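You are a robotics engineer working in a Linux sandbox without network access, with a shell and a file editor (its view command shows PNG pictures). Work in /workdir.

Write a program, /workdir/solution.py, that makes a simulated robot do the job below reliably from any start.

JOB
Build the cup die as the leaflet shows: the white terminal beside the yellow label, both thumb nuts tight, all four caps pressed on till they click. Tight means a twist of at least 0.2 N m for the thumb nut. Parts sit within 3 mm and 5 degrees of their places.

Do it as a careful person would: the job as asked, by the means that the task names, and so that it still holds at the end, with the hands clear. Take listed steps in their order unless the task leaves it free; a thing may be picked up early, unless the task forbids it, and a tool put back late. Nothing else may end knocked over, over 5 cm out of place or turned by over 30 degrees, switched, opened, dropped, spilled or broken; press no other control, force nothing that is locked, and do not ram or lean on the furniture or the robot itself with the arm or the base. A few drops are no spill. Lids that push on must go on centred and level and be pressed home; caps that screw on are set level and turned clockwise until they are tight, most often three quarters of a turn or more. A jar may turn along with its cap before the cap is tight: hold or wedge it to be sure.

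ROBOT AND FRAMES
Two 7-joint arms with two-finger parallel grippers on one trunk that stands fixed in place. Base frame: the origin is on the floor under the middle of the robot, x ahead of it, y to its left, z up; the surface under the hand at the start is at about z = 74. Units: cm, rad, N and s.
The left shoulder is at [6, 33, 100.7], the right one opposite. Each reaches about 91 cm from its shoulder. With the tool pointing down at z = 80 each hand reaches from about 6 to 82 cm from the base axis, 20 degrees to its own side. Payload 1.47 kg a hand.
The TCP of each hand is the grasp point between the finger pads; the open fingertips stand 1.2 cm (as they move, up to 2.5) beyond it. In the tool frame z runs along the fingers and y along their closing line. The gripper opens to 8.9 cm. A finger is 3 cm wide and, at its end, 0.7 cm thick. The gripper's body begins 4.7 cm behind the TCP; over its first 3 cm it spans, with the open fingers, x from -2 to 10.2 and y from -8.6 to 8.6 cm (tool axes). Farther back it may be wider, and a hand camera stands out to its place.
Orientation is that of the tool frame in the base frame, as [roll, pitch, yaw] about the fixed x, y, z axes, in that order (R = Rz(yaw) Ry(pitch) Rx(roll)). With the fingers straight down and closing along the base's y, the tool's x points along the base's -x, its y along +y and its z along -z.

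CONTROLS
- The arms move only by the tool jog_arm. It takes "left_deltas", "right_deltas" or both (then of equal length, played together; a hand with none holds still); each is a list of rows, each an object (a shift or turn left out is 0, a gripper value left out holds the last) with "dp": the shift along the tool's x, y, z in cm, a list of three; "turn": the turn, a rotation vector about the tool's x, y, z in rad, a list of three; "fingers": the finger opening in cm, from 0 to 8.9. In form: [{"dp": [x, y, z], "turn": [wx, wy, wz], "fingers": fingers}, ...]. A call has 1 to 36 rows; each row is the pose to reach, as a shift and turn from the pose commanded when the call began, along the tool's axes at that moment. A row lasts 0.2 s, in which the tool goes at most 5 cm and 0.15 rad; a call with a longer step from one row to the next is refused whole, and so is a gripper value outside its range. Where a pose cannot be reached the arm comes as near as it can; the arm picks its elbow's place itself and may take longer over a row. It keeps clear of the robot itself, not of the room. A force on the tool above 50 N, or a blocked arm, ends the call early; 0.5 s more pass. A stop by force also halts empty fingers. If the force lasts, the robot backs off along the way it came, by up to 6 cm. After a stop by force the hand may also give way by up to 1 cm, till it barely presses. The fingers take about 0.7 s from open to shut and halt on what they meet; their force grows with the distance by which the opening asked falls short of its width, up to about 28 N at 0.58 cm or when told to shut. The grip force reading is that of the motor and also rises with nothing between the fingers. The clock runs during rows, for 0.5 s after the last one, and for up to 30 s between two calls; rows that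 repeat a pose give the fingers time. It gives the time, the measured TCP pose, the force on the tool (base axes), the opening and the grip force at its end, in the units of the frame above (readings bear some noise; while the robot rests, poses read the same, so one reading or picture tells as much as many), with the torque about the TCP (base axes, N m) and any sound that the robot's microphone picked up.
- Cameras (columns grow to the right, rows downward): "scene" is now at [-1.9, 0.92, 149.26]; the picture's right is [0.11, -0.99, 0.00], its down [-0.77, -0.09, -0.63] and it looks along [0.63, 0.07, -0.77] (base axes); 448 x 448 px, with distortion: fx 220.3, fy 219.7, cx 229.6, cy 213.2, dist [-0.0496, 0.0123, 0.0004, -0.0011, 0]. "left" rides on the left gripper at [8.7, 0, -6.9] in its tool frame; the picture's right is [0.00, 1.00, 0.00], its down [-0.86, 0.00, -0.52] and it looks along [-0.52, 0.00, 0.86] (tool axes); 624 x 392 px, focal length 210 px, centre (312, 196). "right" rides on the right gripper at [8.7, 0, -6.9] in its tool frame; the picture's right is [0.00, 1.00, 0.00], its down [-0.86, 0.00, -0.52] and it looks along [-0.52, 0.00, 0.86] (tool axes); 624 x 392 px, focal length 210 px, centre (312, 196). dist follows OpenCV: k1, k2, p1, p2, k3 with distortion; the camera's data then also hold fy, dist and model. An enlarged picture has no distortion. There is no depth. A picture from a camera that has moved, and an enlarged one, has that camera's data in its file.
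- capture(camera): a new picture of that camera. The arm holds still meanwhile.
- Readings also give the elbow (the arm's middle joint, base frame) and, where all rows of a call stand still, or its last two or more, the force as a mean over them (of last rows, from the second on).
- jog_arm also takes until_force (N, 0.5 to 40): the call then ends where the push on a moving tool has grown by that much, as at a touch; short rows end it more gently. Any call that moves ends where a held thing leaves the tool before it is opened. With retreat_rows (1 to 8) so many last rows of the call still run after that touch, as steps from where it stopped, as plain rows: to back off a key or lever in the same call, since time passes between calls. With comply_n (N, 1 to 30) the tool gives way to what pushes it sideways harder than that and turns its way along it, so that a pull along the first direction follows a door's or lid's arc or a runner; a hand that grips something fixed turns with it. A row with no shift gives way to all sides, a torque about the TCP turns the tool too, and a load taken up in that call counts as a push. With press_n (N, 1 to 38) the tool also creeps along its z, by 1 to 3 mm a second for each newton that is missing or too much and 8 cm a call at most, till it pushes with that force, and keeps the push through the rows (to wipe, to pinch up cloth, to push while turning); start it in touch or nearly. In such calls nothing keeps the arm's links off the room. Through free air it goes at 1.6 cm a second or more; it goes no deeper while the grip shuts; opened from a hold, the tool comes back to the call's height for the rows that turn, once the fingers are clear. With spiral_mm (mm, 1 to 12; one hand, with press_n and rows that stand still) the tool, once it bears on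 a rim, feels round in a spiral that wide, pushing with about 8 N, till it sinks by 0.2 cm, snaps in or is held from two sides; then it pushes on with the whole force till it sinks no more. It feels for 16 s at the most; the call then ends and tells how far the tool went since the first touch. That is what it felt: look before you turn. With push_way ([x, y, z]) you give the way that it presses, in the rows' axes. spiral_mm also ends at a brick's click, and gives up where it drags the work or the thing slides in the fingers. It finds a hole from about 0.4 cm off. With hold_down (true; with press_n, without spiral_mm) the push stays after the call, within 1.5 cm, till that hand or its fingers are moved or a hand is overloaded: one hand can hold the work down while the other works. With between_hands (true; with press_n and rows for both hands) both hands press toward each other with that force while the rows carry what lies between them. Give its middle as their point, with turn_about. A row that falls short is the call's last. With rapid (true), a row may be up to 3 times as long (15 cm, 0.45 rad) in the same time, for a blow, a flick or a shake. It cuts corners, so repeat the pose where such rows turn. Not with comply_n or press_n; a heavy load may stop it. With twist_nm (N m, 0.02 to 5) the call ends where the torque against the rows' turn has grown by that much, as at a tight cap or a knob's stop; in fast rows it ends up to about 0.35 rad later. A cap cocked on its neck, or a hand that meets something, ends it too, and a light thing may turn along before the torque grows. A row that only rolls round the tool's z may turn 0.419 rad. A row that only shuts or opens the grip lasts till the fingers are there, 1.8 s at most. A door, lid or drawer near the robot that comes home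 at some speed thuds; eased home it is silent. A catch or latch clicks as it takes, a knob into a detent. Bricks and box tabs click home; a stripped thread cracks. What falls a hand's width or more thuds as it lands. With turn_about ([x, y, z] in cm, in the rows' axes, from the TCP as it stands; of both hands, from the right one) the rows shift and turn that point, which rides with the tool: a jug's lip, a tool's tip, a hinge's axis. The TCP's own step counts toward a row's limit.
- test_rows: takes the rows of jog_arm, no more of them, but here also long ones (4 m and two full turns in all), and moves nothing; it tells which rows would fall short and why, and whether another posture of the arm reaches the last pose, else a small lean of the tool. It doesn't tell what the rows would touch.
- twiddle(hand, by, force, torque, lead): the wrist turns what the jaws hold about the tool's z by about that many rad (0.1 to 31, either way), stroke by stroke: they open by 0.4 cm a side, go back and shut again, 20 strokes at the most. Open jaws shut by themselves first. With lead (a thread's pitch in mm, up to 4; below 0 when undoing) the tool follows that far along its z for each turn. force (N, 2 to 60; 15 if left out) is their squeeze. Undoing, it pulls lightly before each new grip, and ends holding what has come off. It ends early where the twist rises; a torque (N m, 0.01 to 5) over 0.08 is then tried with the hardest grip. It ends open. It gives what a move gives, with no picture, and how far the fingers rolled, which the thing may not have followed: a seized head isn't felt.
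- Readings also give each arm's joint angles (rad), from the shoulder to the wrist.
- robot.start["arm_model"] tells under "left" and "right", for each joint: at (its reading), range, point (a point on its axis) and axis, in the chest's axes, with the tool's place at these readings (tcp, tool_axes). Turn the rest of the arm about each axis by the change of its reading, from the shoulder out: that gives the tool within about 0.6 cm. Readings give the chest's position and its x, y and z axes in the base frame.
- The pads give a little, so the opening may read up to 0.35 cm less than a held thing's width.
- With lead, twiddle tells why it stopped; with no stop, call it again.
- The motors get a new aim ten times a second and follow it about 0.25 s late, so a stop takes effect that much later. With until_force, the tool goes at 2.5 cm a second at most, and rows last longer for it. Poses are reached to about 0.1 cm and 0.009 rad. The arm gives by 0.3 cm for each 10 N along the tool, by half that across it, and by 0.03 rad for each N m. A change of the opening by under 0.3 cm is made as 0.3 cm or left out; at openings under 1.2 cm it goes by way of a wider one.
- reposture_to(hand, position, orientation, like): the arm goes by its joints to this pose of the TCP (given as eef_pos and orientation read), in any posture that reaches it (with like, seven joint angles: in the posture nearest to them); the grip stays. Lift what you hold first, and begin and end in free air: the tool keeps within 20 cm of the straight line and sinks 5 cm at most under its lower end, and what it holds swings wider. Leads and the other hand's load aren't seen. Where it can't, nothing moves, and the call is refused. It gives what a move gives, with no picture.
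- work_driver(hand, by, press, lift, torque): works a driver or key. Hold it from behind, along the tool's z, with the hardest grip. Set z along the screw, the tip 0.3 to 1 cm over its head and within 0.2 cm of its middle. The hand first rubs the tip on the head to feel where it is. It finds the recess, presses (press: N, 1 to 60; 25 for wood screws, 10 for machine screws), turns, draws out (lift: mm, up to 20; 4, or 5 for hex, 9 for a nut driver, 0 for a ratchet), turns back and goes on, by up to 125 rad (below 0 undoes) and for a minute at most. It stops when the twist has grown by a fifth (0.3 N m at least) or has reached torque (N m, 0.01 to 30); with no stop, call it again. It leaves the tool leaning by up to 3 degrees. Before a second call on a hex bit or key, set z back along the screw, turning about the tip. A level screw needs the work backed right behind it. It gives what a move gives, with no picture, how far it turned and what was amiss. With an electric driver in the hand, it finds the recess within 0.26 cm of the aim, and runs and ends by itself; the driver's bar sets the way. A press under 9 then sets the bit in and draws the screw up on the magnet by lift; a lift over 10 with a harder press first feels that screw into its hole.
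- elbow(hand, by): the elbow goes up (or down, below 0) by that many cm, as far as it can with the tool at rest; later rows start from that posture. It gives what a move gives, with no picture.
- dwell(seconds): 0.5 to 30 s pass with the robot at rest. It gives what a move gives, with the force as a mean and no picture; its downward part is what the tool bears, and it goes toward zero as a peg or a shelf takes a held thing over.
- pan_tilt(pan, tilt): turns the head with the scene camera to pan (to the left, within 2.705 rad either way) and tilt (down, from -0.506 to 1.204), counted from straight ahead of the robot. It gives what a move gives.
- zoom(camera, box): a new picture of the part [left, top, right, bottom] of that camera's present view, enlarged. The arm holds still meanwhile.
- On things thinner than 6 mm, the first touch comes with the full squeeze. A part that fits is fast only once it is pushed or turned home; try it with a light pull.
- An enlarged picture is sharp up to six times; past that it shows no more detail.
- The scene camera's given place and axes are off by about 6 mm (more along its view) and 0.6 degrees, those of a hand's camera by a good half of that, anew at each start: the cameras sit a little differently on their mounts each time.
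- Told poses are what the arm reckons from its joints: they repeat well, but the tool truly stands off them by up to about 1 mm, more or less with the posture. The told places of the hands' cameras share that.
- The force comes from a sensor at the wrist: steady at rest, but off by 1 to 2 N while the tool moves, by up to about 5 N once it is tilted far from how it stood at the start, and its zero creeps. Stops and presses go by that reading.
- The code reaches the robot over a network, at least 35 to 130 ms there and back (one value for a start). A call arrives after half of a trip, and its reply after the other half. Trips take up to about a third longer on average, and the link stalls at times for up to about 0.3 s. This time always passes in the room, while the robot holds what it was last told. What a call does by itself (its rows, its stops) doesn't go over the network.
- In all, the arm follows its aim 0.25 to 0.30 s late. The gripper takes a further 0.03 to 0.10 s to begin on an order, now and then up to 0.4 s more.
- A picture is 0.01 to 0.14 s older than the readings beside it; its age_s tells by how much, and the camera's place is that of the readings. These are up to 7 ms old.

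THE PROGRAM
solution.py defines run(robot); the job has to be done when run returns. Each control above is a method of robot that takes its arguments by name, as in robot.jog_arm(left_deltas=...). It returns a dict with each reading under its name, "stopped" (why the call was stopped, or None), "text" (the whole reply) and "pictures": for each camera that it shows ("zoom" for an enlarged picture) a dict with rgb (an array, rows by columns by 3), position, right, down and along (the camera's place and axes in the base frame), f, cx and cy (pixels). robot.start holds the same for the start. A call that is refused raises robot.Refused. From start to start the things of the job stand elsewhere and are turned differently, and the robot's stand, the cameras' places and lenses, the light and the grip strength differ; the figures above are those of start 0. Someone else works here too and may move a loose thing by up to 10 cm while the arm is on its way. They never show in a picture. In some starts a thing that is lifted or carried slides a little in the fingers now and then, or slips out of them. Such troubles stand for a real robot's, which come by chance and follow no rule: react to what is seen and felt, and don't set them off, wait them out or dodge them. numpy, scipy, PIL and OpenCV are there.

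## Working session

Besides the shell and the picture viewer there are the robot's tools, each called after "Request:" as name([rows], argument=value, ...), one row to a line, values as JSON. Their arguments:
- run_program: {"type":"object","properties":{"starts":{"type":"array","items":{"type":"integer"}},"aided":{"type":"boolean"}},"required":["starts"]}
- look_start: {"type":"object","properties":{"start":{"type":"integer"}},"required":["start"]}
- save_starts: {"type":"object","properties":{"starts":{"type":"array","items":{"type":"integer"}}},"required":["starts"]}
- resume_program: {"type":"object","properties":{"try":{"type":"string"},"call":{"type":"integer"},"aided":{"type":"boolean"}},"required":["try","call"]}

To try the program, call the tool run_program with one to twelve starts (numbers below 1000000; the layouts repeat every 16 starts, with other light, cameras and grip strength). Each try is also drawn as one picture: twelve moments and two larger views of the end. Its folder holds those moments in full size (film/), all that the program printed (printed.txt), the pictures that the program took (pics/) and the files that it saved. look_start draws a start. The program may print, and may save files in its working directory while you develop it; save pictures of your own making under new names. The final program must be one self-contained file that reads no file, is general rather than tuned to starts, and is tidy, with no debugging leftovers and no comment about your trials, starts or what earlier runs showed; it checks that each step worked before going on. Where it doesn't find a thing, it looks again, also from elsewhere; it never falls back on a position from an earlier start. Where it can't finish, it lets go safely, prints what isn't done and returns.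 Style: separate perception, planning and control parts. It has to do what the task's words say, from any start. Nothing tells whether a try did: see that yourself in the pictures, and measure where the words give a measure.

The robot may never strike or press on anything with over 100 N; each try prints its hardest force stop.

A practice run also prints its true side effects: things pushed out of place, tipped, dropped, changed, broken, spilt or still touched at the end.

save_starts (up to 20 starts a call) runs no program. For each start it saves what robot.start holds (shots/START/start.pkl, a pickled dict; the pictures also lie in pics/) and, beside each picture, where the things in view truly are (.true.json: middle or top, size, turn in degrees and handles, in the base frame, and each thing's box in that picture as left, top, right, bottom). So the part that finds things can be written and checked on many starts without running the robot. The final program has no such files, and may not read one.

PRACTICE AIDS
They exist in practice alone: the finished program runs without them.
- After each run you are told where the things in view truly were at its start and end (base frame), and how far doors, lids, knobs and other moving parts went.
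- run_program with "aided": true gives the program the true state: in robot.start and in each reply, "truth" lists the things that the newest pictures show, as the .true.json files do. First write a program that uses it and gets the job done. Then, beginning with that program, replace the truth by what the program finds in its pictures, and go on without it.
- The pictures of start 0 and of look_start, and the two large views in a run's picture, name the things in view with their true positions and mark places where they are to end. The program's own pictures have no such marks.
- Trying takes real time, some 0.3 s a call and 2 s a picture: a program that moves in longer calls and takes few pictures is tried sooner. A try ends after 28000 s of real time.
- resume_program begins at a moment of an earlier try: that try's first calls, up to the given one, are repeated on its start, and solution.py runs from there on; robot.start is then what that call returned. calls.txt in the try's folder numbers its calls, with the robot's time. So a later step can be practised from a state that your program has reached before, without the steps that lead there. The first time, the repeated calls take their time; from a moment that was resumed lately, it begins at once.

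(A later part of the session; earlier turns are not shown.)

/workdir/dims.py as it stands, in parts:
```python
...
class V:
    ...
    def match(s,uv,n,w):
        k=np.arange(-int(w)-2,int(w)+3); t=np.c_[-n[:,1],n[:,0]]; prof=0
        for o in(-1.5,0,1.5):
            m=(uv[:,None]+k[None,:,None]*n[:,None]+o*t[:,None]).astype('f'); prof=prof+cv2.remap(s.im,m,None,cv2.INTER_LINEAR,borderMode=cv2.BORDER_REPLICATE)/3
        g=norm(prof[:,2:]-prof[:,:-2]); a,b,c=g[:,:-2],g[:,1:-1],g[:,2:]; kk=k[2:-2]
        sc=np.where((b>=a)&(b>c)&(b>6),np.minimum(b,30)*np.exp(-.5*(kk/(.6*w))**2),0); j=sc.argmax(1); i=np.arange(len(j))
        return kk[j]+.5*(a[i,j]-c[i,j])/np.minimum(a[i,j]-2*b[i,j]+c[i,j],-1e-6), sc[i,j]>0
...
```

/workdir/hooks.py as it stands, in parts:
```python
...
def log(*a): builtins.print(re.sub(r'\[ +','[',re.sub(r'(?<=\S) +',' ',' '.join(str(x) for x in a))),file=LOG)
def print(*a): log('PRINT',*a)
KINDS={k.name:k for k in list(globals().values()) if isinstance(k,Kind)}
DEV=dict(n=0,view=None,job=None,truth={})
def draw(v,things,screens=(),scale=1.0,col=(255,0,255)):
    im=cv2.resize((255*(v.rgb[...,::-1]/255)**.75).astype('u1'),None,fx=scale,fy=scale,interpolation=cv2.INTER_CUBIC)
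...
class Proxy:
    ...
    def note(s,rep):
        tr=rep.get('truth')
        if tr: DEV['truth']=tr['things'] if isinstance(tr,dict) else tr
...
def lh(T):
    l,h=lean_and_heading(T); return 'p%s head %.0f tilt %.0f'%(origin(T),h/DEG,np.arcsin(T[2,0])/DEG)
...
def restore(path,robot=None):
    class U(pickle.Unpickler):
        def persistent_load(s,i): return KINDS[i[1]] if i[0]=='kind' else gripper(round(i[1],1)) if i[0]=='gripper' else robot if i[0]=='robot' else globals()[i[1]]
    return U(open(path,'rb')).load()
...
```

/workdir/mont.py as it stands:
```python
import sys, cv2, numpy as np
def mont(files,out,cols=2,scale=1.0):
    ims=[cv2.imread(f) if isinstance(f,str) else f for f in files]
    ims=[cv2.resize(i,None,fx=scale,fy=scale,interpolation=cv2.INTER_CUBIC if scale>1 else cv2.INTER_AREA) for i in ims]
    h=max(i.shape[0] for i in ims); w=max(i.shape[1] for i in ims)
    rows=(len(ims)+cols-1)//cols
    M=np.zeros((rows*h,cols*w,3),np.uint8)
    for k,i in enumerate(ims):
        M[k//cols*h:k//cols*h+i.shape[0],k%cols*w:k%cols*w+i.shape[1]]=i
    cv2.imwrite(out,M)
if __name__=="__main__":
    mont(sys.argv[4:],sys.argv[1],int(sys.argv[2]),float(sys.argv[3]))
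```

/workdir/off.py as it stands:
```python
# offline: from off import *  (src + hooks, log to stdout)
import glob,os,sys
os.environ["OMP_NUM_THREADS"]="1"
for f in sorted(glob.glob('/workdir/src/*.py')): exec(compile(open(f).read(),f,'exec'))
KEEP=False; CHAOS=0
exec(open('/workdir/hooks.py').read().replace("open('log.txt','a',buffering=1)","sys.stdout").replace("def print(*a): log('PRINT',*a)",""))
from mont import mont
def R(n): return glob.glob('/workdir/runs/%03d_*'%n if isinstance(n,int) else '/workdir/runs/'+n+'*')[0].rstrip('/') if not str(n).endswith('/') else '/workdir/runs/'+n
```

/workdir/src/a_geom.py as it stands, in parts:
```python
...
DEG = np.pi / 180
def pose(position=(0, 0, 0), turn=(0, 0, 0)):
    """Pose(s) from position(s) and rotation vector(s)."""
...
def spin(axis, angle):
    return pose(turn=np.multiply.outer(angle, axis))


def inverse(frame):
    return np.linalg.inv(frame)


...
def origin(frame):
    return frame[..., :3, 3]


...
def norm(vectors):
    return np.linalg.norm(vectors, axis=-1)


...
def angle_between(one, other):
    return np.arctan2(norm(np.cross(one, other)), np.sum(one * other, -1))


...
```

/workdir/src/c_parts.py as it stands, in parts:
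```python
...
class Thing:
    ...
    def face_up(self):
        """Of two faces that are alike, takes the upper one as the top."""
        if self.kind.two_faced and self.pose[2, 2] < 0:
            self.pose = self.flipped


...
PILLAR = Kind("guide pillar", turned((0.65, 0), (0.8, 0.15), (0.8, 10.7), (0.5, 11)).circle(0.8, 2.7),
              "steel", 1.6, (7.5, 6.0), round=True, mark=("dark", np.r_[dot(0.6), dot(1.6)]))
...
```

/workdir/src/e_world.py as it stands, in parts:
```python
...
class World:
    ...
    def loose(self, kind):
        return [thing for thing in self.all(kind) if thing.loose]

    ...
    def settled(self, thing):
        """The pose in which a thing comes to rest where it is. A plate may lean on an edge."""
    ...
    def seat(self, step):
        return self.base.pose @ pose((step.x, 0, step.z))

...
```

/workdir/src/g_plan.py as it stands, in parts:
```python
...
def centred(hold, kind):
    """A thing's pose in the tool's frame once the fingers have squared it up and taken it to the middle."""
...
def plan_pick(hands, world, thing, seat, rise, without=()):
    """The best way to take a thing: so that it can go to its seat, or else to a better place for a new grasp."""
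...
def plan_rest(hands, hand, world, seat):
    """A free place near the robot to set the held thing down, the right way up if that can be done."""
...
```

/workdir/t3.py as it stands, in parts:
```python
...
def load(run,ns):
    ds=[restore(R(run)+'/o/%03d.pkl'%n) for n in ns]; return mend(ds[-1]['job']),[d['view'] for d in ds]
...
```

Request:
run_program(starts=[80,81,82,83,84,85,86,87])

```text
start 80: the program ran to its end; ended at 1509 s after 551 calls; force stops 0; side effects: none; picture: runs/028_start80/film.png
truly, at the start (base frame, cm): insulating plate middle [40.0, 31.1, 75.1], turned -17.0 degrees; heater plate middle [59.4, 36.0, 75.8], turned -90.0 degrees; cavity block middle [68.7, 46.0, 76.3], turned 79.0 degrees; punch plate middle [74.5, 8.0, 75.8], turned -90.0 degrees; ejector plug middle [43.1, -7.2, 75.0], turned 165.0 degrees; cup punch middle [64.8, 22.4, 78.7], turned 134.0 degrees; draw ring middle [65.5, 3.5, 75.7], turned -90.0 degrees; guide pillar middle [73.5, -14.5, 80.7], turned -90.0 degrees; rubber spring middle [66.0, -13.5, 77.5], turned -90.0 degrees; ejector plug middle [49.5, -17.0, 76.2], turned -90.0 degrees; cup punch middle [65.5, 11.5, 78.7], turned -90.0 degrees; draw ring middle [65.5, -4.7, 75.7], turned -90.0 degrees; guide pillar middle [73.5, -21.5, 80.7], turned -90.0 degrees; rubber spring middle [75.9, -26.3, 77.5], turned -176.0 degrees; thumb nut middle [49.5, -22.5, 76.0], turned 90.0 degrees; punch cap middle [60.0, -9.6, 76.0], turned 60.0 degrees
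truly, at the end (base frame, cm): insulating plate middle [53.5, 8.1, 77.2], turned -90.0 degrees; heater plate middle [52.9, 8.1, 78.2], turned -90.0 degrees; cavity block middle [53.5, 8.1, 79.9], turned 90.0 degrees; punch plate middle [53.5, 8.1, 85.0], turned -90.0 degrees; ejector plug middle [53.5, 11.0, 78.6], turned 150.0 degrees; cup punch middle [53.5, 5.2, 83.1], turned 74.0 degrees; draw ring middle [53.5, 11.1, 81.5], turned -90.0 degrees; guide pillar middle [53.5, 20.4, 82.3], turned -56.0 degrees; rubber spring middle [53.5, 20.4, 82.1], turned -46.0 degrees; ejector plug middle [53.5, 5.2, 78.6], turned -90.0 degrees; cup punch middle [53.5, 11.1, 83.1], turned -153.0 degrees; draw ring middle [53.5, 5.3, 81.5], turned -135.0 degrees; guide pillar middle [53.5, -4.4, 82.3], turned -71.0 degrees; rubber spring middle [53.6, -4.4, 82.1], turned 169.0 degrees; thumb nut middle [53.5, 15.9, 81.8], turned 88.0 degrees; punch cap middle [53.5, 11.1, 86.5], turned 75.0 degrees
left guide pillar: the right hand didn't get to its goal (stopped in row 6 (right hand): the held thing left the tool; the commanded pose is now the measured one)
The cup die is built.

start 81: the program ran to its end; ended at 1429 s after 530 calls; force stops 0; side effects: none; picture: runs/028_start81/film.png
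truly, at the start (base frame, cm): insulating plate middle [52.2, 28.0, 75.6], turned 101.0 degrees; heater plate middle [66.6, 34.8, 75.8], turned 90.0 degrees; cavity block middle [78.1, 26.0, 76.3], turned -93.0 degrees; punch plate middle [79.5, -4.9, 75.8], turned -91.0 degrees; ejector plug middle [45.8, -11.2, 75.0], turned 148.0 degrees; cup punch middle [67.1, 16.6, 78.7], turned 25.0 degrees; draw ring middle [70.5, -6.5, 75.7], turned -90.0 degrees; guide pillar middle [78.5, -24.5, 80.7], turned -90.0 degrees; rubber spring middle [71.0, -23.5, 77.5], turned -90.0 degrees; ejector plug middle [54.5, -27.0, 76.2], turned -90.0 degrees; cup punch middle [46.1, -17.6, 77.5], turned 130.0 degrees; draw ring middle [70.5, -14.7, 75.7], turned -90.0 degrees; guide pillar middle [78.5, -31.5, 80.7], turned -90.0 degrees; rubber spring middle [73.5, -40.1, 77.5], turned 128.0 degrees; thumb nut middle [54.5, -32.5, 76.0], turned 90.0 degrees; punch cap middle [62.5, -21.5, 76.0], turned 90.0 degrees
truly, at the end (base frame, cm): insulating plate middle [58.6, -2.0, 77.2], turned 90.0 degrees; heater plate middle [58.0, -1.9, 78.2], turned -90.0 degrees; cavity block middle [58.6, -1.9, 79.9], turned -90.0 degrees; punch plate middle [58.6, -2.0, 85.0], turned -90.0 degrees; ejector plug middle [58.6, 1.0, 78.6], turned 148.0 degrees; cup punch middle [58.6, 1.0, 83.1], turned -35.0 degrees; draw ring middle [58.6, 1.0, 81.5], turned -44.0 degrees; guide pillar middle [58.6, 10.4, 82.3], turned -60.0 degrees; rubber spring middle [58.5, 10.5, 82.1], turned -44.0 degrees; ejector plug middle [58.5, -4.8, 78.6], turned -90.0 degrees; cup punch middle [58.6, -4.8, 83.1], turned 115.0 degrees; draw ring middle [58.6, -4.7, 81.5], turned -60.0 degrees; guide pillar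 middle [58.6, -14.3, 82.3], turned -74.0 degrees; rubber spring middle [58.6, -14.4, 82.1], turned -170.0 degrees; thumb nut middle [58.6, 5.9, 81.8], turned 90.0 degrees; punch cap middle [58.6, 1.0, 86.5], turned 78.0 degrees
The cup die is built.

start 82: the program ran to its end; ended at 1495 s after 555 calls; force stops 0; side effects: none; picture: runs/028_start82/film.png
truly, at the start (base frame, cm): insulating plate middle [37.9, 34.8, 74.4], turned 103.0 degrees; heater plate middle [56.4, 44.1, 75.8], turned -116.0 degrees; cavity block middle [68.7, 44.5, 76.3], turned -82.0 degrees; punch plate middle [74.5, 8.0, 75.8], turned -90.0 degrees; ejector plug middle [42.6, 0.9, 75.0], turned -12.0 degrees; cup punch middle [56.8, 26.8, 78.7], turned -173.0 degrees; draw ring middle [65.5, 3.5, 75.7], turned -90.0 degrees; guide pillar middle [73.5, -14.5, 80.7], turned -90.0 degrees; rubber spring middle [66.0, -13.5, 77.5], turned -90.0 degrees; ejector plug middle [49.5, -17.0, 76.2], turned -90.0 degrees; cup punch middle [40.0, 12.8, 77.5], turned 74.0 degrees; draw ring middle [65.5, -4.7, 75.7], turned -90.0 degrees; guide pillar middle [73.5, -21.5, 80.7], turned -90.0 degrees; rubber spring middle [75.3, -26.1, 77.5], turned 172.0 degrees; thumb nut middle [49.5, -22.5, 76.0], turned 90.0 degrees; punch cap middle [57.5, -11.5, 76.0], turned 90.0 degrees
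truly, at the end (base frame, cm): insulating plate middle [53.5, 8.0, 77.2], turned 90.0 degrees; heater plate middle [52.9, 8.1, 78.2], turned -90.0 degrees; cavity block middle [53.5, 8.1, 79.9], turned -90.0 degrees; punch plate middle [53.5, 8.0, 85.0], turned -90.0 degrees; ejector plug middle [53.6, 10.9, 78.6], turned -12.0 degrees; cup punch middle [53.6, 5.2, 83.1], turned 83.0 degrees; draw ring middle [53.6, 11.0, 81.5], turned -105.0 degrees; rubber spring middle [53.5, 20.4, 82.1], turned -14.0 degrees; ejector plug middle [53.5, 5.1, 78.6], turned -75.0 degrees; cup punch middle [53.6, 10.9, 83.1], turned 105.0 degrees; draw ring middle [53.6, 5.3, 81.5], turned -135.0 degrees; guide pillar middle [53.5, -4.4, 82.3], turned -75.0 degrees; rubber spring middle [53.5, -4.4, 82.1], turned 157.0 degrees; thumb nut middle [53.5, 15.9, 81.8], turned 106.0 degrees; punch cap middle [53.6, 10.9, 86.5], turned 121.0 degrees; pillar cap middle [53.5, 20.4, 87.4], turned 90.0 degrees
survey: the die base wasn't found
The cup die is built.

start 83: the program ran to its end; ended at 1540 s after 548 calls; force stops 0; side effects: none; picture: runs/028_start83/film.png
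truly, at the start (base frame, cm): insulating plate middle [46.1, 24.2, 75.6], turned 67.0 degrees; heater plate middle [62.6, 35.5, 75.8], turned -97.0 degrees; cavity block middle [72.9, 23.4, 76.3], turned 81.0 degrees; punch plate middle [74.5, -2.0, 75.8], turned -90.0 degrees; ejector plug middle [49.5, -21.5, 76.2], turned -90.0 degrees; cup punch middle [65.5, 9.0, 78.7], turned -90.0 degrees; draw ring middle [65.5, -6.5, 75.7], turned -90.0 degrees; guide pillar middle [73.5, -24.5, 80.7], turned -90.0 degrees; rubber spring middle [66.0, -23.5, 77.5], turned -90.0 degrees; ejector plug middle [49.5, -27.0, 76.2], turned -90.0 degrees; cup punch middle [41.5, 2.0, 77.5], turned 175.0 degrees; draw ring middle [35.6, -6.6, 74.5], turned -164.0 degrees; guide pillar middle [73.5, -31.5, 80.7], turned -90.0 degrees; rubber spring middle [81.6, -35.5, 75.5], turned 94.0 degrees; thumb nut middle [49.5, -32.5, 76.0], turned 90.0 degrees; punch cap middle [55.1, -20.1, 76.0], turned 63.0 degrees
truly, at the end (base frame, cm): insulating plate middle [53.6, -2.0, 77.2], turned 90.0 degrees; heater plate middle [52.9, -2.0, 78.2], turned -90.0 degrees; cavity block middle [53.6, -1.9, 79.9], turned 90.0 degrees; punch plate middle [53.6, -2.0, 85.0], turned 90.0 degrees; ejector plug middle [53.6, 0.9, 78.6], turned -76.0 degrees; cup punch middle [53.5, -4.8, 83.1], turned -150.0 degrees; draw ring middle [53.6, 1.0, 81.5], turned -75.0 degrees; guide pillar middle [53.6, 10.4, 82.3], turned -74.0 degrees; rubber spring middle [53.6, 10.5, 82.1], turned -44.0 degrees; ejector plug middle [53.5, -4.8, 78.6], turned -105.0 degrees; cup punch middle [53.6, 1.0, 83.1], turned -156.0 degrees; draw ring middle [53.6, -4.8, 81.5], turned -149.0 degrees; guide pillar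 middle [53.5, -14.4, 82.3], turned -76.0 degrees; rubber spring middle [53.6, -14.3, 82.1], turned 7.0 degrees; thumb nut middle [53.6, 5.9, 81.8], turned 97.0 degrees; punch cap middle [53.6, 1.0, 86.5], turned 94.0 degrees
punch plate: the right hand didn't get to its goal (stopped in row 12 (right hand): the held thing left the tool; the commanded pose is now the measured one)
The cup die is built.

start 84: the program ran to its end; ended at 1996 s after 661 calls; force stops 0; side effects: none; picture: runs/028_start84/film.png
truly, at the start (base frame, cm): insulating plate middle [43.5, 31.3, 75.3], turned 45.0 degrees; heater plate middle [59.4, 31.0, 75.8], turned -90.0 degrees; cavity block middle [74.5, 37.5, 76.3], turned -51.0 degrees; punch plate middle [74.5, 3.0, 75.8], turned -90.0 degrees; ejector plug middle [40.0, -14.3, 75.0], turned -62.0 degrees; cup punch middle [41.2, 2.8, 77.5], turned -88.0 degrees; draw ring middle [65.5, -1.5, 75.7], turned -90.0 degrees; guide pillar middle [73.5, -19.5, 80.7], turned -90.0 degrees; rubber spring middle [66.0, -18.5, 77.5], turned -90.0 degrees; ejector plug middle [49.5, -22.0, 76.2], turned -90.0 degrees; cup punch middle [40.2, 9.8, 77.5], turned 169.0 degrees; draw ring middle [65.5, -9.7, 75.7], turned -90.0 degrees; guide pillar middle [73.5, -26.5, 80.7], turned -90.0 degrees; rubber spring middle [79.6, -33.8, 76.3], turned -2.0 degrees; thumb nut middle [49.5, -27.5, 76.0], turned 90.0 degrees; punch cap middle [59.7, -15.2, 76.0], turned -20.0 degrees
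truly, at the end (base frame, cm): insulating plate middle [53.6, 3.0, 77.2], turned 90.0 degrees; heater plate middle [52.9, 3.1, 78.2], turned -90.0 degrees; cavity block middle [53.6, 3.1, 79.9], turned 90.0 degrees; punch plate middle [53.6, 3.1, 85.0], turned -90.0 degrees; ejector plug middle [53.5, 6.0, 78.6], turned -69.0 degrees; cup punch middle [53.6, 6.1, 83.1], turned -73.0 degrees; draw ring middle [53.5, 6.1, 81.5], turned -92.0 degrees; rubber spring middle [53.5, 15.4, 82.1], turned -45.0 degrees; ejector plug middle [53.6, 0.2, 78.6], turned -75.0 degrees; cup punch middle [53.6, 0.2, 83.1], turned -142.0 degrees; draw ring middle [53.6, 0.3, 81.5], turned -27.0 degrees; guide pillar middle [53.6, -9.3, 82.3], turned -87.0 degrees; rubber spring middle [53.6, -9.3, 82.1], turned 58.0 degrees; thumb nut middle [53.6, 11.0, 81.8], turned 89.0 degrees; punch cap middle [53.6, 6.1, 86.5], turned 114.0 degrees; pillar cap middle [53.6, 15.5, 87.4], turned 90.0 degrees
insulating plate: the left hand didn't get to its goal (stopped in row 6 (left hand): the held thing left the tool; the commanded pose is now the measured one)
left ejector plug: the ejector plug isn't where it was
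right cup punch: the right hand didn't get to its goal (it fell short)
right cup punch: it isn't home
right draw ring: the right hand didn't get to its goal (stopped in row 11 (right hand): the held thing left the tool; the commanded pose is now the measured one)
The cup die is built.

start 85: the program ran to its end; ended at 1386 s after 518 calls; force stops 0; side effects: none; picture: runs/028_start85/film.png
truly, at the start (base frame, cm): insulating plate middle [38.3, 15.0, 74.4], turned 98.0 degrees; heater plate middle [59.4, 21.0, 75.8], turned -90.0 degrees; cavity block middle [75.1, 28.0, 76.3], turned 71.0 degrees; punch plate middle [74.5, -7.0, 75.8], turned -90.0 degrees; ejector plug middle [53.4, -26.2, 76.2], turned -3.0 degrees; cup punch middle [65.5, 4.0, 78.7], turned -90.0 degrees; draw ring middle [65.5, -11.5, 75.7], turned -90.0 degrees; guide pillar middle [73.5, -29.5, 80.7], turned -90.0 degrees; rubber spring middle [42.6, -20.0, 76.3], turned -96.0 degrees; ejector plug middle [49.5, -32.0, 76.2], turned -90.0 degrees; cup punch middle [41.2, -13.1, 77.5], turned 93.0 degrees; draw ring middle [65.5, -19.7, 75.7], turned -90.0 degrees; guide pillar middle [73.5, -36.5, 80.7], turned -90.0 degrees; rubber spring middle [79.9, -39.5, 76.3], turned 143.0 degrees; thumb nut middle [49.5, -37.5, 76.0], turned 90.0 degrees; punch cap middle [61.1, -24.8, 76.0], turned -5.0 degrees
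truly, at the end (base frame, cm): insulating plate middle [53.6, -6.9, 77.2], turned 90.0 degrees; heater plate middle [53.0, -6.9, 78.2], turned -90.0 degrees; cavity block middle [53.6, -7.0, 79.9], turned -90.0 degrees; punch plate middle [53.6, -6.9, 85.0], turned -90.0 degrees; ejector plug middle [53.6, -4.1, 78.6], turned 12.0 degrees; cup punch middle [53.7, -4.0, 83.1], turned -45.0 degrees; draw ring middle [53.7, -3.9, 81.5], turned -75.0 degrees; guide pillar middle [53.6, 5.4, 82.3], turned -72.0 degrees; rubber spring middle [53.6, 5.5, 82.1], turned -66.0 degrees; ejector plug middle [53.6, -9.9, 78.6], turned -90.0 degrees; cup punch middle [53.7, -9.9, 83.1], turned 108.0 degrees; draw ring middle [53.7, -9.9, 81.5], turned -45.0 degrees; guide pillar middle [53.6, -19.4, 82.3], turned -75.0 degrees; rubber spring middle [53.6, -19.4, 82.1], turned -158.0 degrees; thumb nut middle [53.6, 0.9, 81.8], turned 76.0 degrees; punch cap middle [53.7, -4.0, 86.5], turned 40.0 degrees
The cup die is built.

start 86: the program ran to its end; ended at 1718 s after 581 calls; force stops 0; side effects: none; picture: runs/028_start86/film.png
truly, at the start (base frame, cm): insulating plate middle [43.8, 36.1, 75.3], turned -117.0 degrees; heater plate middle [59.4, 31.0, 75.8], turned -90.0 degrees; cavity block middle [75.2, 38.5, 76.3], turned -162.0 degrees; punch plate middle [74.5, 3.0, 75.8], turned -90.0 degrees; ejector plug middle [42.7, 2.8, 75.0], turned 161.0 degrees; cup punch middle [63.7, 16.0, 78.7], turned -67.0 degrees; draw ring middle [30.6, 10.5, 74.5], turned -77.0 degrees; guide pillar middle [73.5, -19.5, 80.7], turned -90.0 degrees; rubber spring middle [66.0, -18.5, 77.5], turned -90.0 degrees; ejector plug middle [49.5, -22.0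, 76.2], turned -90.0 degrees; cup punch middle [65.5, 6.5, 78.7], turned -90.0 degrees; draw ring middle [65.5, -9.7, 75.7], turned -90.0 degrees; guide pillar middle [73.5, -26.5, 80.7], turned -90.0 degrees; rubber spring middle [77.5, -31.7, 77.5], turned 95.0 degrees; thumb nut middle [49.5, -27.5, 76.0], turned 90.0 degrees; punch cap middle [57.5, -16.5, 76.0], turned 90.0 degrees
truly, at the end (base frame, cm): insulating plate middle [53.5, 3.0, 77.2], turned -90.0 degrees; heater plate middle [52.9, 3.1, 78.2], turned -90.0 degrees; cavity block middle [53.5, 3.0, 79.9], turned 90.0 degrees; punch plate middle [53.6, 3.1, 85.0], turned -90.0 degrees; ejector plug middle [53.5, 5.9, 78.6], turned -169.0 degrees; cup punch middle [53.6, 0.1, 83.1], turned -127.0 degrees; draw ring middle [53.6, 0.1, 81.5], turned -76.0 degrees; guide pillar middle [53.6, 15.4, 82.3], turned -59.0 degrees; rubber spring middle [53.5, 15.4, 82.1], turned -45.0 degrees; ejector plug middle [53.5, 0.1, 78.6], turned -59.0 degrees; cup punch middle [53.6, 5.9, 83.1], turned -135.0 degrees; draw ring middle [53.6, 6.0, 81.5], turned -60.0 degrees; guide pillar middle [53.5, -9.4, 82.3], turned -89.0 degrees; rubber spring middle [53.5, -9.4, 82.1], turned 149.0 degrees; thumb nut middle [53.5, 10.9, 81.8], turned 105.0 degrees; punch cap middle [53.6, 5.9, 86.5], turned -105.0 degrees
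right thumb nut: it doesn't get tight
punch plate: the left hand didn't get to its goal (stopped in row 12 (left hand): the held thing left the tool; the commanded pose is now the measured one)
The cup die is built.

start 87: the program ran to its end; ended at 3252 s after 1221 calls; force stops 0; side effects: none; picture: runs/028_start87/film.png
truly, at the start (base frame, cm): insulating plate middle [45.6, 26.9, 75.5], turned -67.0 degrees; heater plate middle [59.4, 26.0, 75.8], turned -90.0 degrees; cavity block middle [77.3, 31.6, 76.3], turned -35.0 degrees; punch plate middle [74.5, -2.0, 75.8], turned -90.0 degrees; ejector plug middle [40.5, -0.8, 75.0], turned -8.0 degrees; cup punch middle [65.5, 12.4, 78.7], turned 107.0 degrees; draw ring middle [65.5, -6.5, 75.7], turned -90.0 degrees; guide pillar middle [73.5, -24.5, 80.7], turned -90.0 degrees; rubber spring middle [66.0, -23.5, 77.5], turned -90.0 degrees; ejector plug middle [49.5, -27.0, 76.2], turned -90.0 degrees; cup punch middle [65.5, 1.5, 78.7], turned -90.0 degrees; draw ring middle [65.5, -14.7, 75.7], turned -90.0 degrees; guide pillar middle [73.5, -31.5, 80.7], turned -90.0 degrees; rubber spring middle [74.3, -35.7, 77.5], turned -2.0 degrees; thumb nut middle [49.5, -32.5, 76.0], turned 90.0 degrees; punch cap middle [60.2, -19.6, 76.0], turned 41.0 degrees
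truly, at the end (base frame, cm): insulating plate middle [53.6, -2.0, 77.2], turned -90.0 degrees; heater plate middle [53.0, -2.0, 78.2], turned -90.0 degrees; cavity block middle [53.5, -2.0, 79.9], turned -90.0 degrees; punch plate middle [74.5, -2.0, 75.8], turned -90.0 degrees; ejector plug middle [53.6, 1.0, 78.6], turned -23.0 degrees; cup punch middle [53.6, -4.9, 83.1], turned 32.0 degrees; draw ring middle [53.6, 1.0, 81.5], turned -71.0 degrees; guide pillar middle [64.1, -6.0, 76.0], turned 150.0 degrees; rubber spring middle [66.0, -23.5, 77.5], turned -90.0 degrees; ejector plug middle [53.6, -4.8, 78.6], turned -88.0 degrees; cup punch middle [53.6, 1.0, 83.1], turned -64.0 degrees; draw ring middle [53.6, -4.9, 81.5], turned -34.0 degrees; guide pillar middle [73.5, -31.5, 80.7], turned -90.0 degrees; rubber spring middle [74.3, -35.7, 77.5], turned -2.0 degrees; thumb nut middle [53.6, 5.9, 81.8], turned 106.0 degrees; punch cap middle [60.2, -19.6, 76.0], turned 41.0 degrees
left draw ring: the draw ring has slipped
looking: the right hand didn't get to its goal (stopped in row 7 (right hand): the held thing left the tool; the commanded pose is now the measured one)
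right draw ring: the right hand didn't get to its goal (stopped in row 9 (right hand): the held thing left the tool; the commanded pose is now the measured one)
left guide pillar: the right hand didn't get to its goal (stopped in row 20 (right hand): the held thing left the tool; the commanded pose is now the measured one)
left guide pillar: no good hold on the guide pillar
left guide pillar: no good hold on the guide pillar
left guide pillar: no good hold on the guide pillar
left guide pillar: no good hold on the guide pillar
left guide pillar: no good hold on the guide pillar
left guide pillar: no good hold on the guide pillar
left guide pillar: no good hold on the guide pillar
left guide pillar: no good hold on the guide pillar
left guide pillar: no good hold on the guide pillar
left guide pillar: no good hold on the guide pillar
left guide pillar: no good hold on the guide pillar
Not done: left guide pillar, right guide pillar, left rubber spring, right rubber spring, punch plate, left pillar cap, right pillar cap, left punch cap, right punch cap
```

```bash
cd /workdir && ls runs/028_start87 runs/028_start87/film && ls runs/028_start87/pics | wc -l && sed -n '1,3p' runs/028_start87/calls.txt | cut -c1-300; grep -n "left the tool" runs/028_start87/calls.txt | cut -c1-250; sed -n '440,470p' runs/028_start87/calls.txt | cut -c1-220
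```

```text
runs/028_start87:
calls.txt
film
film.png
pics
printed.txt
solution.py

runs/028_start87/film:
00_0s.png
01_52s.png
02_144s.png
03_236s.png
04_389s.png
05_747s.png
06_1066s.png
07_1424s.png
08_1761s.png
09_2167s.png
10_2695s.png
11_3252s.png
752
1 3.6 s reposture_to
2 10.2 s jog_arm
3 10.4 s zoom
440 1407.9 s jog_arm
441 1408.2 s zoom
442 1409.9 s jog_arm
443 1411.6 s jog_arm
444 1412.7 s jog_arm
445 1412.8 s zoom
446 1424.3 s jog_arm
447 1427.1 s jog_arm
448 1428.2 s jog_arm
449 1429.7 s jog_arm
450 1434.8 s jog_arm
451 1434.9 s zoom
452 1438.6 s jog_arm
453 1438.7 s zoom
454 1442.3 s jog_arm
455 1442.5 s zoom
456 1446.3 s jog_arm
457 1446.5 s zoom
458 1450.3 s jog_arm
459 1450.4 s zoom
460 1468.6 s jog_arm
461 1468.8 s zoom
462 1470.9 s jog_arm
463 1471.1 s zoom
464 1472.8 s jog_arm
465 1474.6 s jog_arm
466 1475.8 s jog_arm
467 1476.0 s zoom
468 1484.7 s jog_arm
469 1487.4 s jog_arm
470 1488.4 s jog_arm
```

View /workdir/runs/028_start87/film.png

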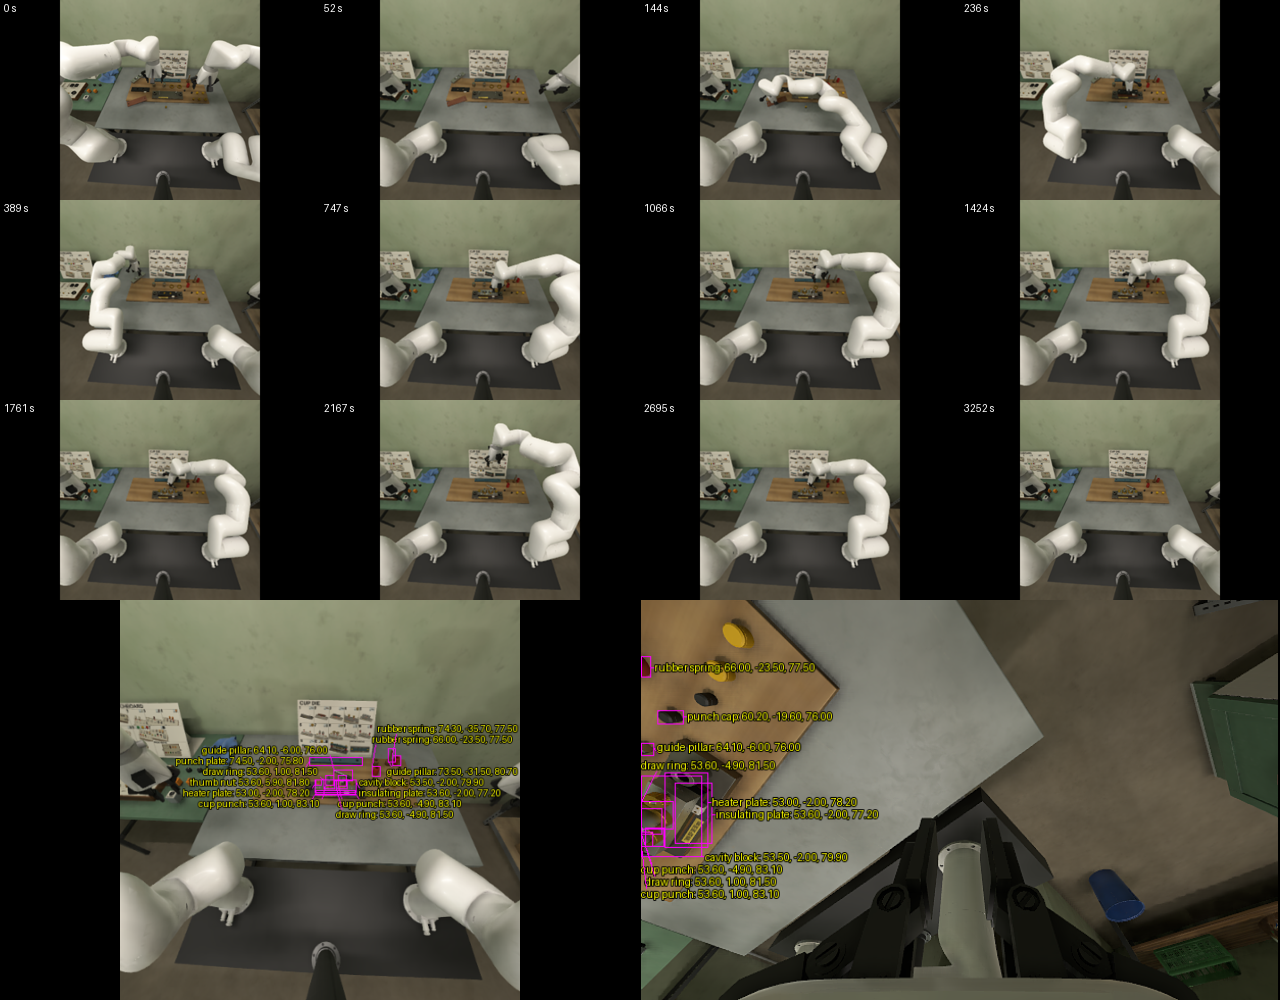

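```bash
cd /workdir && ls runs/028_start87/pics | sed -n '1,6p'; awk '$4=="zoom"{n++; print n, $1, $2}' runs/028_start87/calls.txt | sed -n '125,175p' | tr '\n' ';'
```

```text
000_left.json
000_left.png
000_right.json
000_right.png
000_scene.json
000_scene.png
125 382 1238.8;126 384 1275.4;127 386 1277.9;128 390 1282.9;129 395 1307.1;130 397 1309.5;131 401 1314.2;132 406 1331.8;133 408 1334.1;134 412 1338.8;135 417 1355.6;136 419 1357.9;137 423 1362.9;138 428 1382.2;139 430 1384.5;140 434 1389.4;141 439 1405.6;142 441 1408.2;143 445 1412.8;144 451 1434.9;145 453 1438.7;146 455 1442.5;147 457 1446.5;148 459 1450.4;149 461 1468.8;150 463 1471.1;151 467 1476.0;152 472 1492.3;153 474 1494.6;154 478 1499.4;155 483 1515.7;156 485 1518.0;157 489 1522.6;158 494 1541.9;159 496 1544.2;160 500 1549.0;161 505 1565.0;162 507 1567.3;163 511 1571.9;164 516 1591.1;165 518 1593.4;166 522 1598.2;167 528 1620.2;168 530 1624.0;169 532 1627.8;170 534 1631.8;171 536 1635.8;172 538 1653.1;173 540 1655.4;174 544 1660.2;175 549 1676.3;
```

```bash
cd /workdir && ls runs/028_start87/pics | grep png | sed -n '100,140p' | tr '\n' ' '; cat runs/028_start87/pics/$(ls runs/028_start87/pics | grep json | sed -n '120p')
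```

```text
1211_zoom.png 1213_zoom.png 1215_zoom.png 1217_zoom.png 1219_zoom.png 1221_zoom.png 1225_zoom.png 1230_zoom.png 1232_zoom.png 1236_zoom.png 123_zoom.png 1242_zoom.png 1244_zoom.png 1248_zoom.png 1253_zoom.png 1255_zoom.png 1259_zoom.png 125_zoom.png 1264_zoom.png 1266_zoom.png 1270_zoom.png 1275_zoom.png 1277_zoom.png 1281_zoom.png 129_zoom.png 131_zoom.png 134_zoom.png 138_zoom.png 151_zoom.png 156_zoom.png 158_zoom.png 162_zoom.png 165_zoom.png 167_zoom.png 182_zoom.png 195_zoom.png 201_zoom.png 203_zoom.png 207_zoom.png 209_zoom.png 211_zoom.png {"position": [68.68, 2.2, 84.92], "right": [0.87, -0.4932, -0.0043], "down": [-0.421, -0.7472, 0.5143], "along": [-0.2568, -0.4456, -0.8576], "f": 228.1, "cx": 312.1, "cy": 179.1, "age_s": 0.024}
```

```bash
cd /workdir && cat > zp.py <<'E'
"""zp.py RUN from to [cols scale]: montage of a final run's zoom pictures by call number"""
import sys,glob,os,cv2,json,numpy as np
from mont import mont
def zooms(run):
    files=sorted(glob.glob('/workdir/runs/%s/pics/*_zoom.png'%run),key=lambda f:int(os.path.basename(f).split('_')[0]))
    calls=[int(l.split()[0]) for l in open('/workdir/runs/%s/calls.txt'%run) if l.split()[3]=='zoom']
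    return dict(zip(calls,files)),len(files),len(calls)
if __name__=='__main__':
    z,a,b=zooms(sys.argv[1]); print(a,b); ims=[]
    for c,f in z.items():
        if int(sys.argv[2])<=c<=int(sys.argv[3]):
            im=cv2.imread(f); im=(255*(im/255)**.75).astype('u1'); cv2.putText(im,str(c),(5,30),0,1,(0,255,0),2); ims.append(im)
            j=json.load(open(f[:-3]+'json')); print(c,j['position'],j['along'])
    mont(ims,'v/a.png',int(sys.argv[4]) if len(sys.argv)>4 else 3,float(sys.argv[5]) if len(sys.argv)>5 else .66)
E
python zp.py 028_start87 360 412 4 .55
```

```text
373 373
363 [47.07, 8.6, 108.86] [0.5402, -0.2359, -0.8078]
365 [62.81, -2.84, 109.67] [0.0038, -0.0241, -0.9997]
367 [69.1, 5.95, 113.11] [-0.3052, -0.1867, -0.9339]
369 [56.62, 5.66, 106.2] [0.0547, -0.036, -0.9978]
371 [61.44, -14.99, 108.85] [0.0327, 0.5906, -0.8063]
374 [55.14, 6.85, 100.65] [0.532, -0.2542, -0.8076]
376 [66.78, -1.93, 100.6] [-0.0011, -0.0206, -0.9998]
378 [71.68, 4.44, 104.08] [-0.3121, -0.1802, -0.9328]
380 [63.43, 5.18, 97.19] [0.042, -0.0537, -0.9977]
382 [65.32, -11.11, 100.72] [0.0551, 0.5888, -0.8064]
384 [68.28, 10.6, 90.1] [-0.0946, -0.512, -0.8537]
386 [68.53, 10.64, 86.63] [-0.0935, -0.5163, -0.8513]
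390 [68.58, 10.54, 84.95] [-0.0888, -0.51, -0.8556]
395 [68.71, 2.26, 90.15] [-0.2559, -0.4505, -0.8554]
397 [68.82, 2.1, 86.63] [-0.2548, -0.453, -0.8543]
401 [68.8, 2.02, 85.02] [-0.2555, -0.4457, -0.8579]
406 [68.69, 2.25, 90.12] [-0.2571, -0.4546, -0.8528]
408 [68.85, 2.09, 86.64] [-0.2525, -0.4486, -0.8574]
412 [68.87, 2.11, 85.0] [-0.2531, -0.4484, -0.8573]
```

View /workdir/v/a.png

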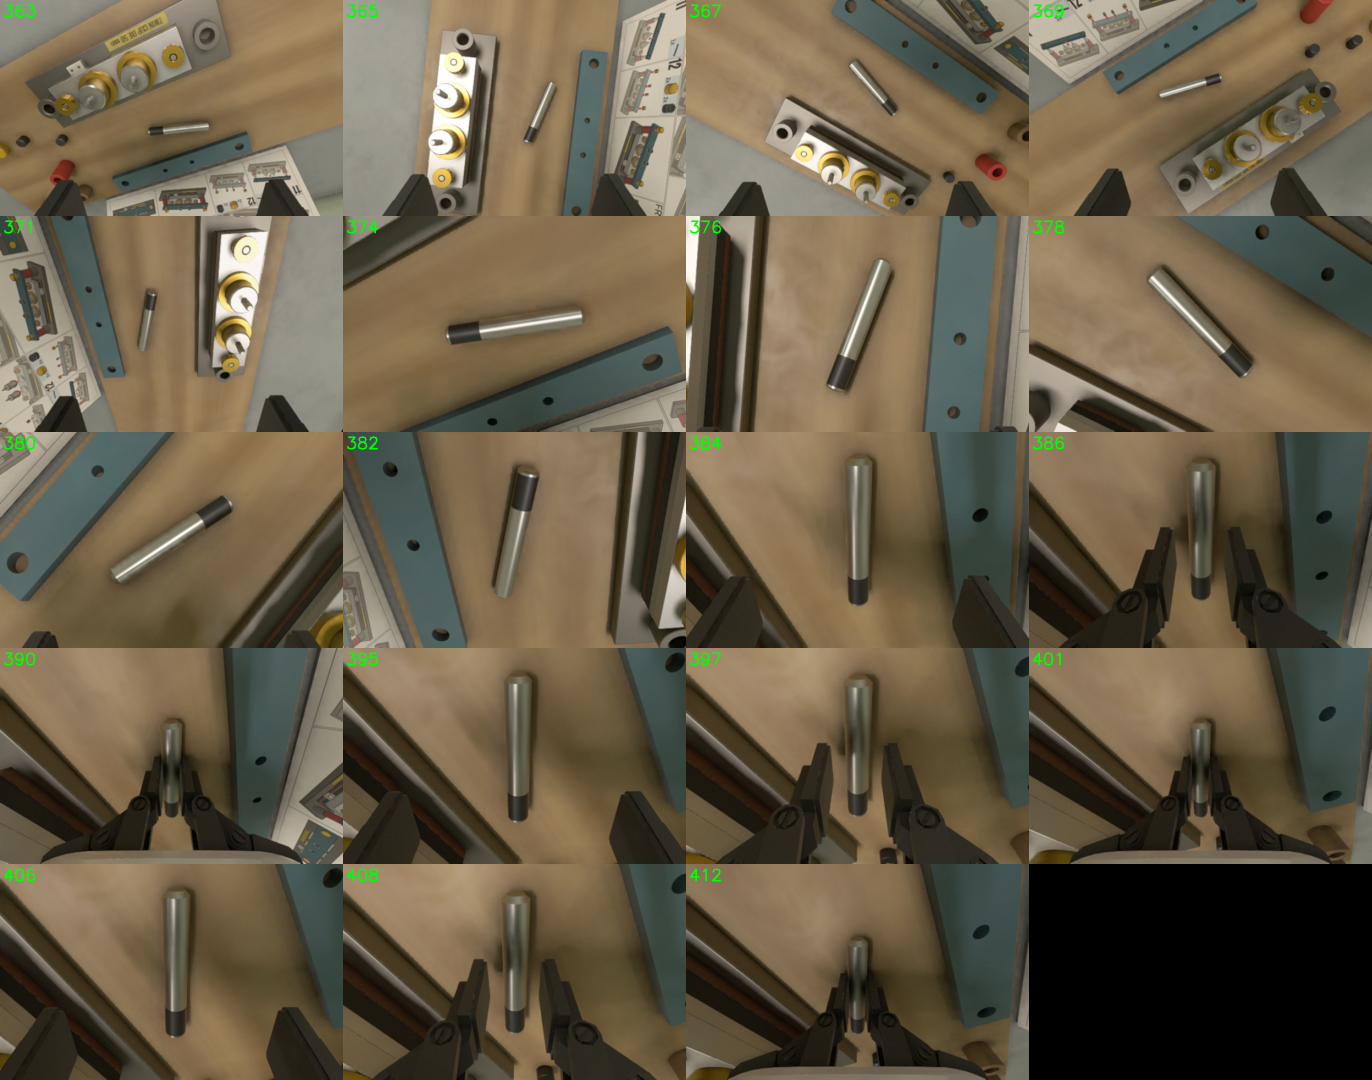

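```bash
cd /workdir && grep "===" runs/027_start71/log.txt | cut -c1-80 | tr '\n' ';'; cat > t30.py <<'E'
"""planning only: regrasp chains from a given dropped pose"""
from off import *
import off; off.LOG=open('/dev/null','w')
def cks(run):
    out={}
    for l in open('runs/%s/log.txt'%run):
        m=re.match(r'=== (?!MISHAP)(.*) \(checkpoint (\d+)',l)
        if m: out.setdefault(m[1],'runs/%s/ck/%03d.pkl'%(run,int(m[2])))
    return out
def chain(job,step,thing,verbose=False,most=5):
    W=job.world; seat=W.seat(step); note=[]
    for n in range(most):
        t=time.time(); pick=plan_pick(job.hands,W,thing,seat,step.depth+2.5)
        if pick is None: return note+['nopick']
        h=pick.hand
        if verbose: print(' pick',h.side,'cost %.1f'%pick.cost,pick.direct,lh(pick.tool),'%.1fs'%(time.time()-t))
        if pick.direct: return note+['direct']
        for o in job.hands: o.parked=o is not h
        h.tool=pick.tool; h.held=thing; h.hold=centred(inverse(pick.tool)@thing.pose,thing.kind); t=time.time()
        goal=plan_rest(job.hands,h,W,seat); h.held=None
        if goal is None: return note+['norest']
        h.tool=goal@inverse(h.hold); thing.pose=goal; thing.pose=W.settled(thing); thing.face_up()
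        note.append('%s%.0f'%(h.side[0],angle_between(thing.pose[:3,2],Z)/DEG))
        if verbose: print(' rest',thing.centre,thing.pose[:3,2],lh(h.tool),'%.1fs'%(time.time()-t))
    return note+['LOOP']
if __name__=='__main__':
    job=restore(cks('027_start71')['left guide pillar']); DEV['job']=job; W=job.world
    step=[s for s in job.steps if s.name=='left guide pillar'][0]
    thing=min(W.loose(PILLAR),key=lambda t:norm(t.centre-origin(W.seat(step))))
    thing.pose=pose((66.5,1,76))@spin(Z,80*DEG)@spin(Y,90*DEG)@pose(-PILLAR.shape.centre)
    print(chain(job,step,thing,True))
E
python t30.py
```

```text
=== insulating plate (checkpoint 51, real 318s);=== heater plate (checkpoint 72, real 429s);=== left ejector plug (checkpoint 101, real 562s);=== right ejector plug (checkpoint 145, real 735s);=== cavity block (checkpoint 198, real 982s);=== left thumb nut (checkpoint 229, real 1191s);=== right thumb nut (checkpoint 258, real 1690s);=== left cup punch (checkpoint 283, real 2079s);=== right cup punch (checkpoint 299, real 2115s);=== left draw ring (checkpoint 317, real 2158s);=== right draw ring (checkpoint 335, real 2213s);=== left guide pillar (checkpoint 351, real 2257s);=== right guide pillar (checkpoint 369, real 2329s);=== left rubber spring (checkpoint 391, real 2439s);=== right rubber spring (checkpoint 408, real 2495s);=== punch plate (checkpoint 425, real 2545s);=== left pillar cap (checkpoint 441, real 2610s);=== right pillar cap (checkpoint 466, real 2694s);=== left punch cap (checkpoint 491, real 2773s);=== right punch cap (checkpoint 518, real 2886s);=== end (checkpoint 547, real 3015s); pick left cost 7.2 False p[66.58  1.48 77.99] head -100 tilt -30 1.3s
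 rest [64.   18.   80.46] [0. 0. 1.] p[64.   16.01 80.94] head -90 tilt 60 1.4s
 pick left cost 0.1 True p[64.   18.   84.96] head 165 tilt -0 1.9s
['l0', 'direct']
```

```bash
cd /workdir && cat > t31.py <<'E'
from t30 import *
for pos,ang in (((67,2,76),80),((67,2,76),260),((64.1,-6,76),60),((64.1,-6,76),240)):
    job=restore(cks('027_start71')['left guide pillar']); DEV['job']=job; W=job.world
    step=[s for s in job.steps if s.name=='left guide pillar'][0]
    thing=min(W.loose(PILLAR),key=lambda t:norm(t.centre-origin(W.seat(step))))
    thing.pose=pose(pos)@spin(Z,ang*DEG)@spin(Y,90*DEG)@pose(-PILLAR.shape.centre)
    print(pos,ang,[h.parked for h in job.hands]); print(chain(job,step,thing,True))
E
python t31.py
```

```text
(67, 2, 76) 80 [True, False]
 pick left cost 7.2 False p[67.08  2.48 77.99] head -100 tilt -30 1.3s
 rest [64.   18.   80.46] [0. 0. 1.] p[64.   16.01 80.94] head -90 tilt 60 1.5s
 pick left cost 0.1 True p[64.   18.   84.96] head 165 tilt -0 1.9s
['l0', 'direct']
(67, 2, 76) 260 [True, False]
 pick right cost 7.0 False p[66.68  0.21 77.99] head -100 tilt 30 1.2s
 rest [40.    8.   79.26] [0. 0. 1.] p[38.08  7.49 81.08] head 15 tilt -60 1.2s
 pick right cost 0.1 True p[40.    8.   83.76] head -120 tilt -0 2.1s
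['r0', 'direct']
(64.1, -6, 76) 60 [True, False]
 pick left cost 7.2 False p[64.34 -5.58 77.99] head -120 tilt -30 1.2s
 rest [64.   18.   80.46] [-0. -0.  1.] p[64.   16.01 80.94] head -90 tilt 60 1.6s
 pick left cost 0.1 True p[64.   18.   84.96] head 165 tilt -0 1.9s
['l0', 'direct']
(64.1, -6, 76) 240 [True, False]
 pick right cost 8.1 False p[65.19 -4.11 77.99] head 60 tilt -30 1.1s
 rest [62.   -4.   80.46] [-0. -0.  1.] p[62.99 -5.72 78.28] head -60 tilt 60 1.2s
 pick right cost 0.1 True p[62.   -4.   84.96] head -150 tilt -0 2.0s
['r0', 'direct']
```

Request:
save_starts(starts=[82,87])

```text
shots/82: start.pkl, pics/000_scene.true.json, pics/000_right.true.json, pics/000_left.true.json
shots/87: start.pkl, pics/000_scene.true.json, pics/000_right.true.json, pics/000_left.true.json
```

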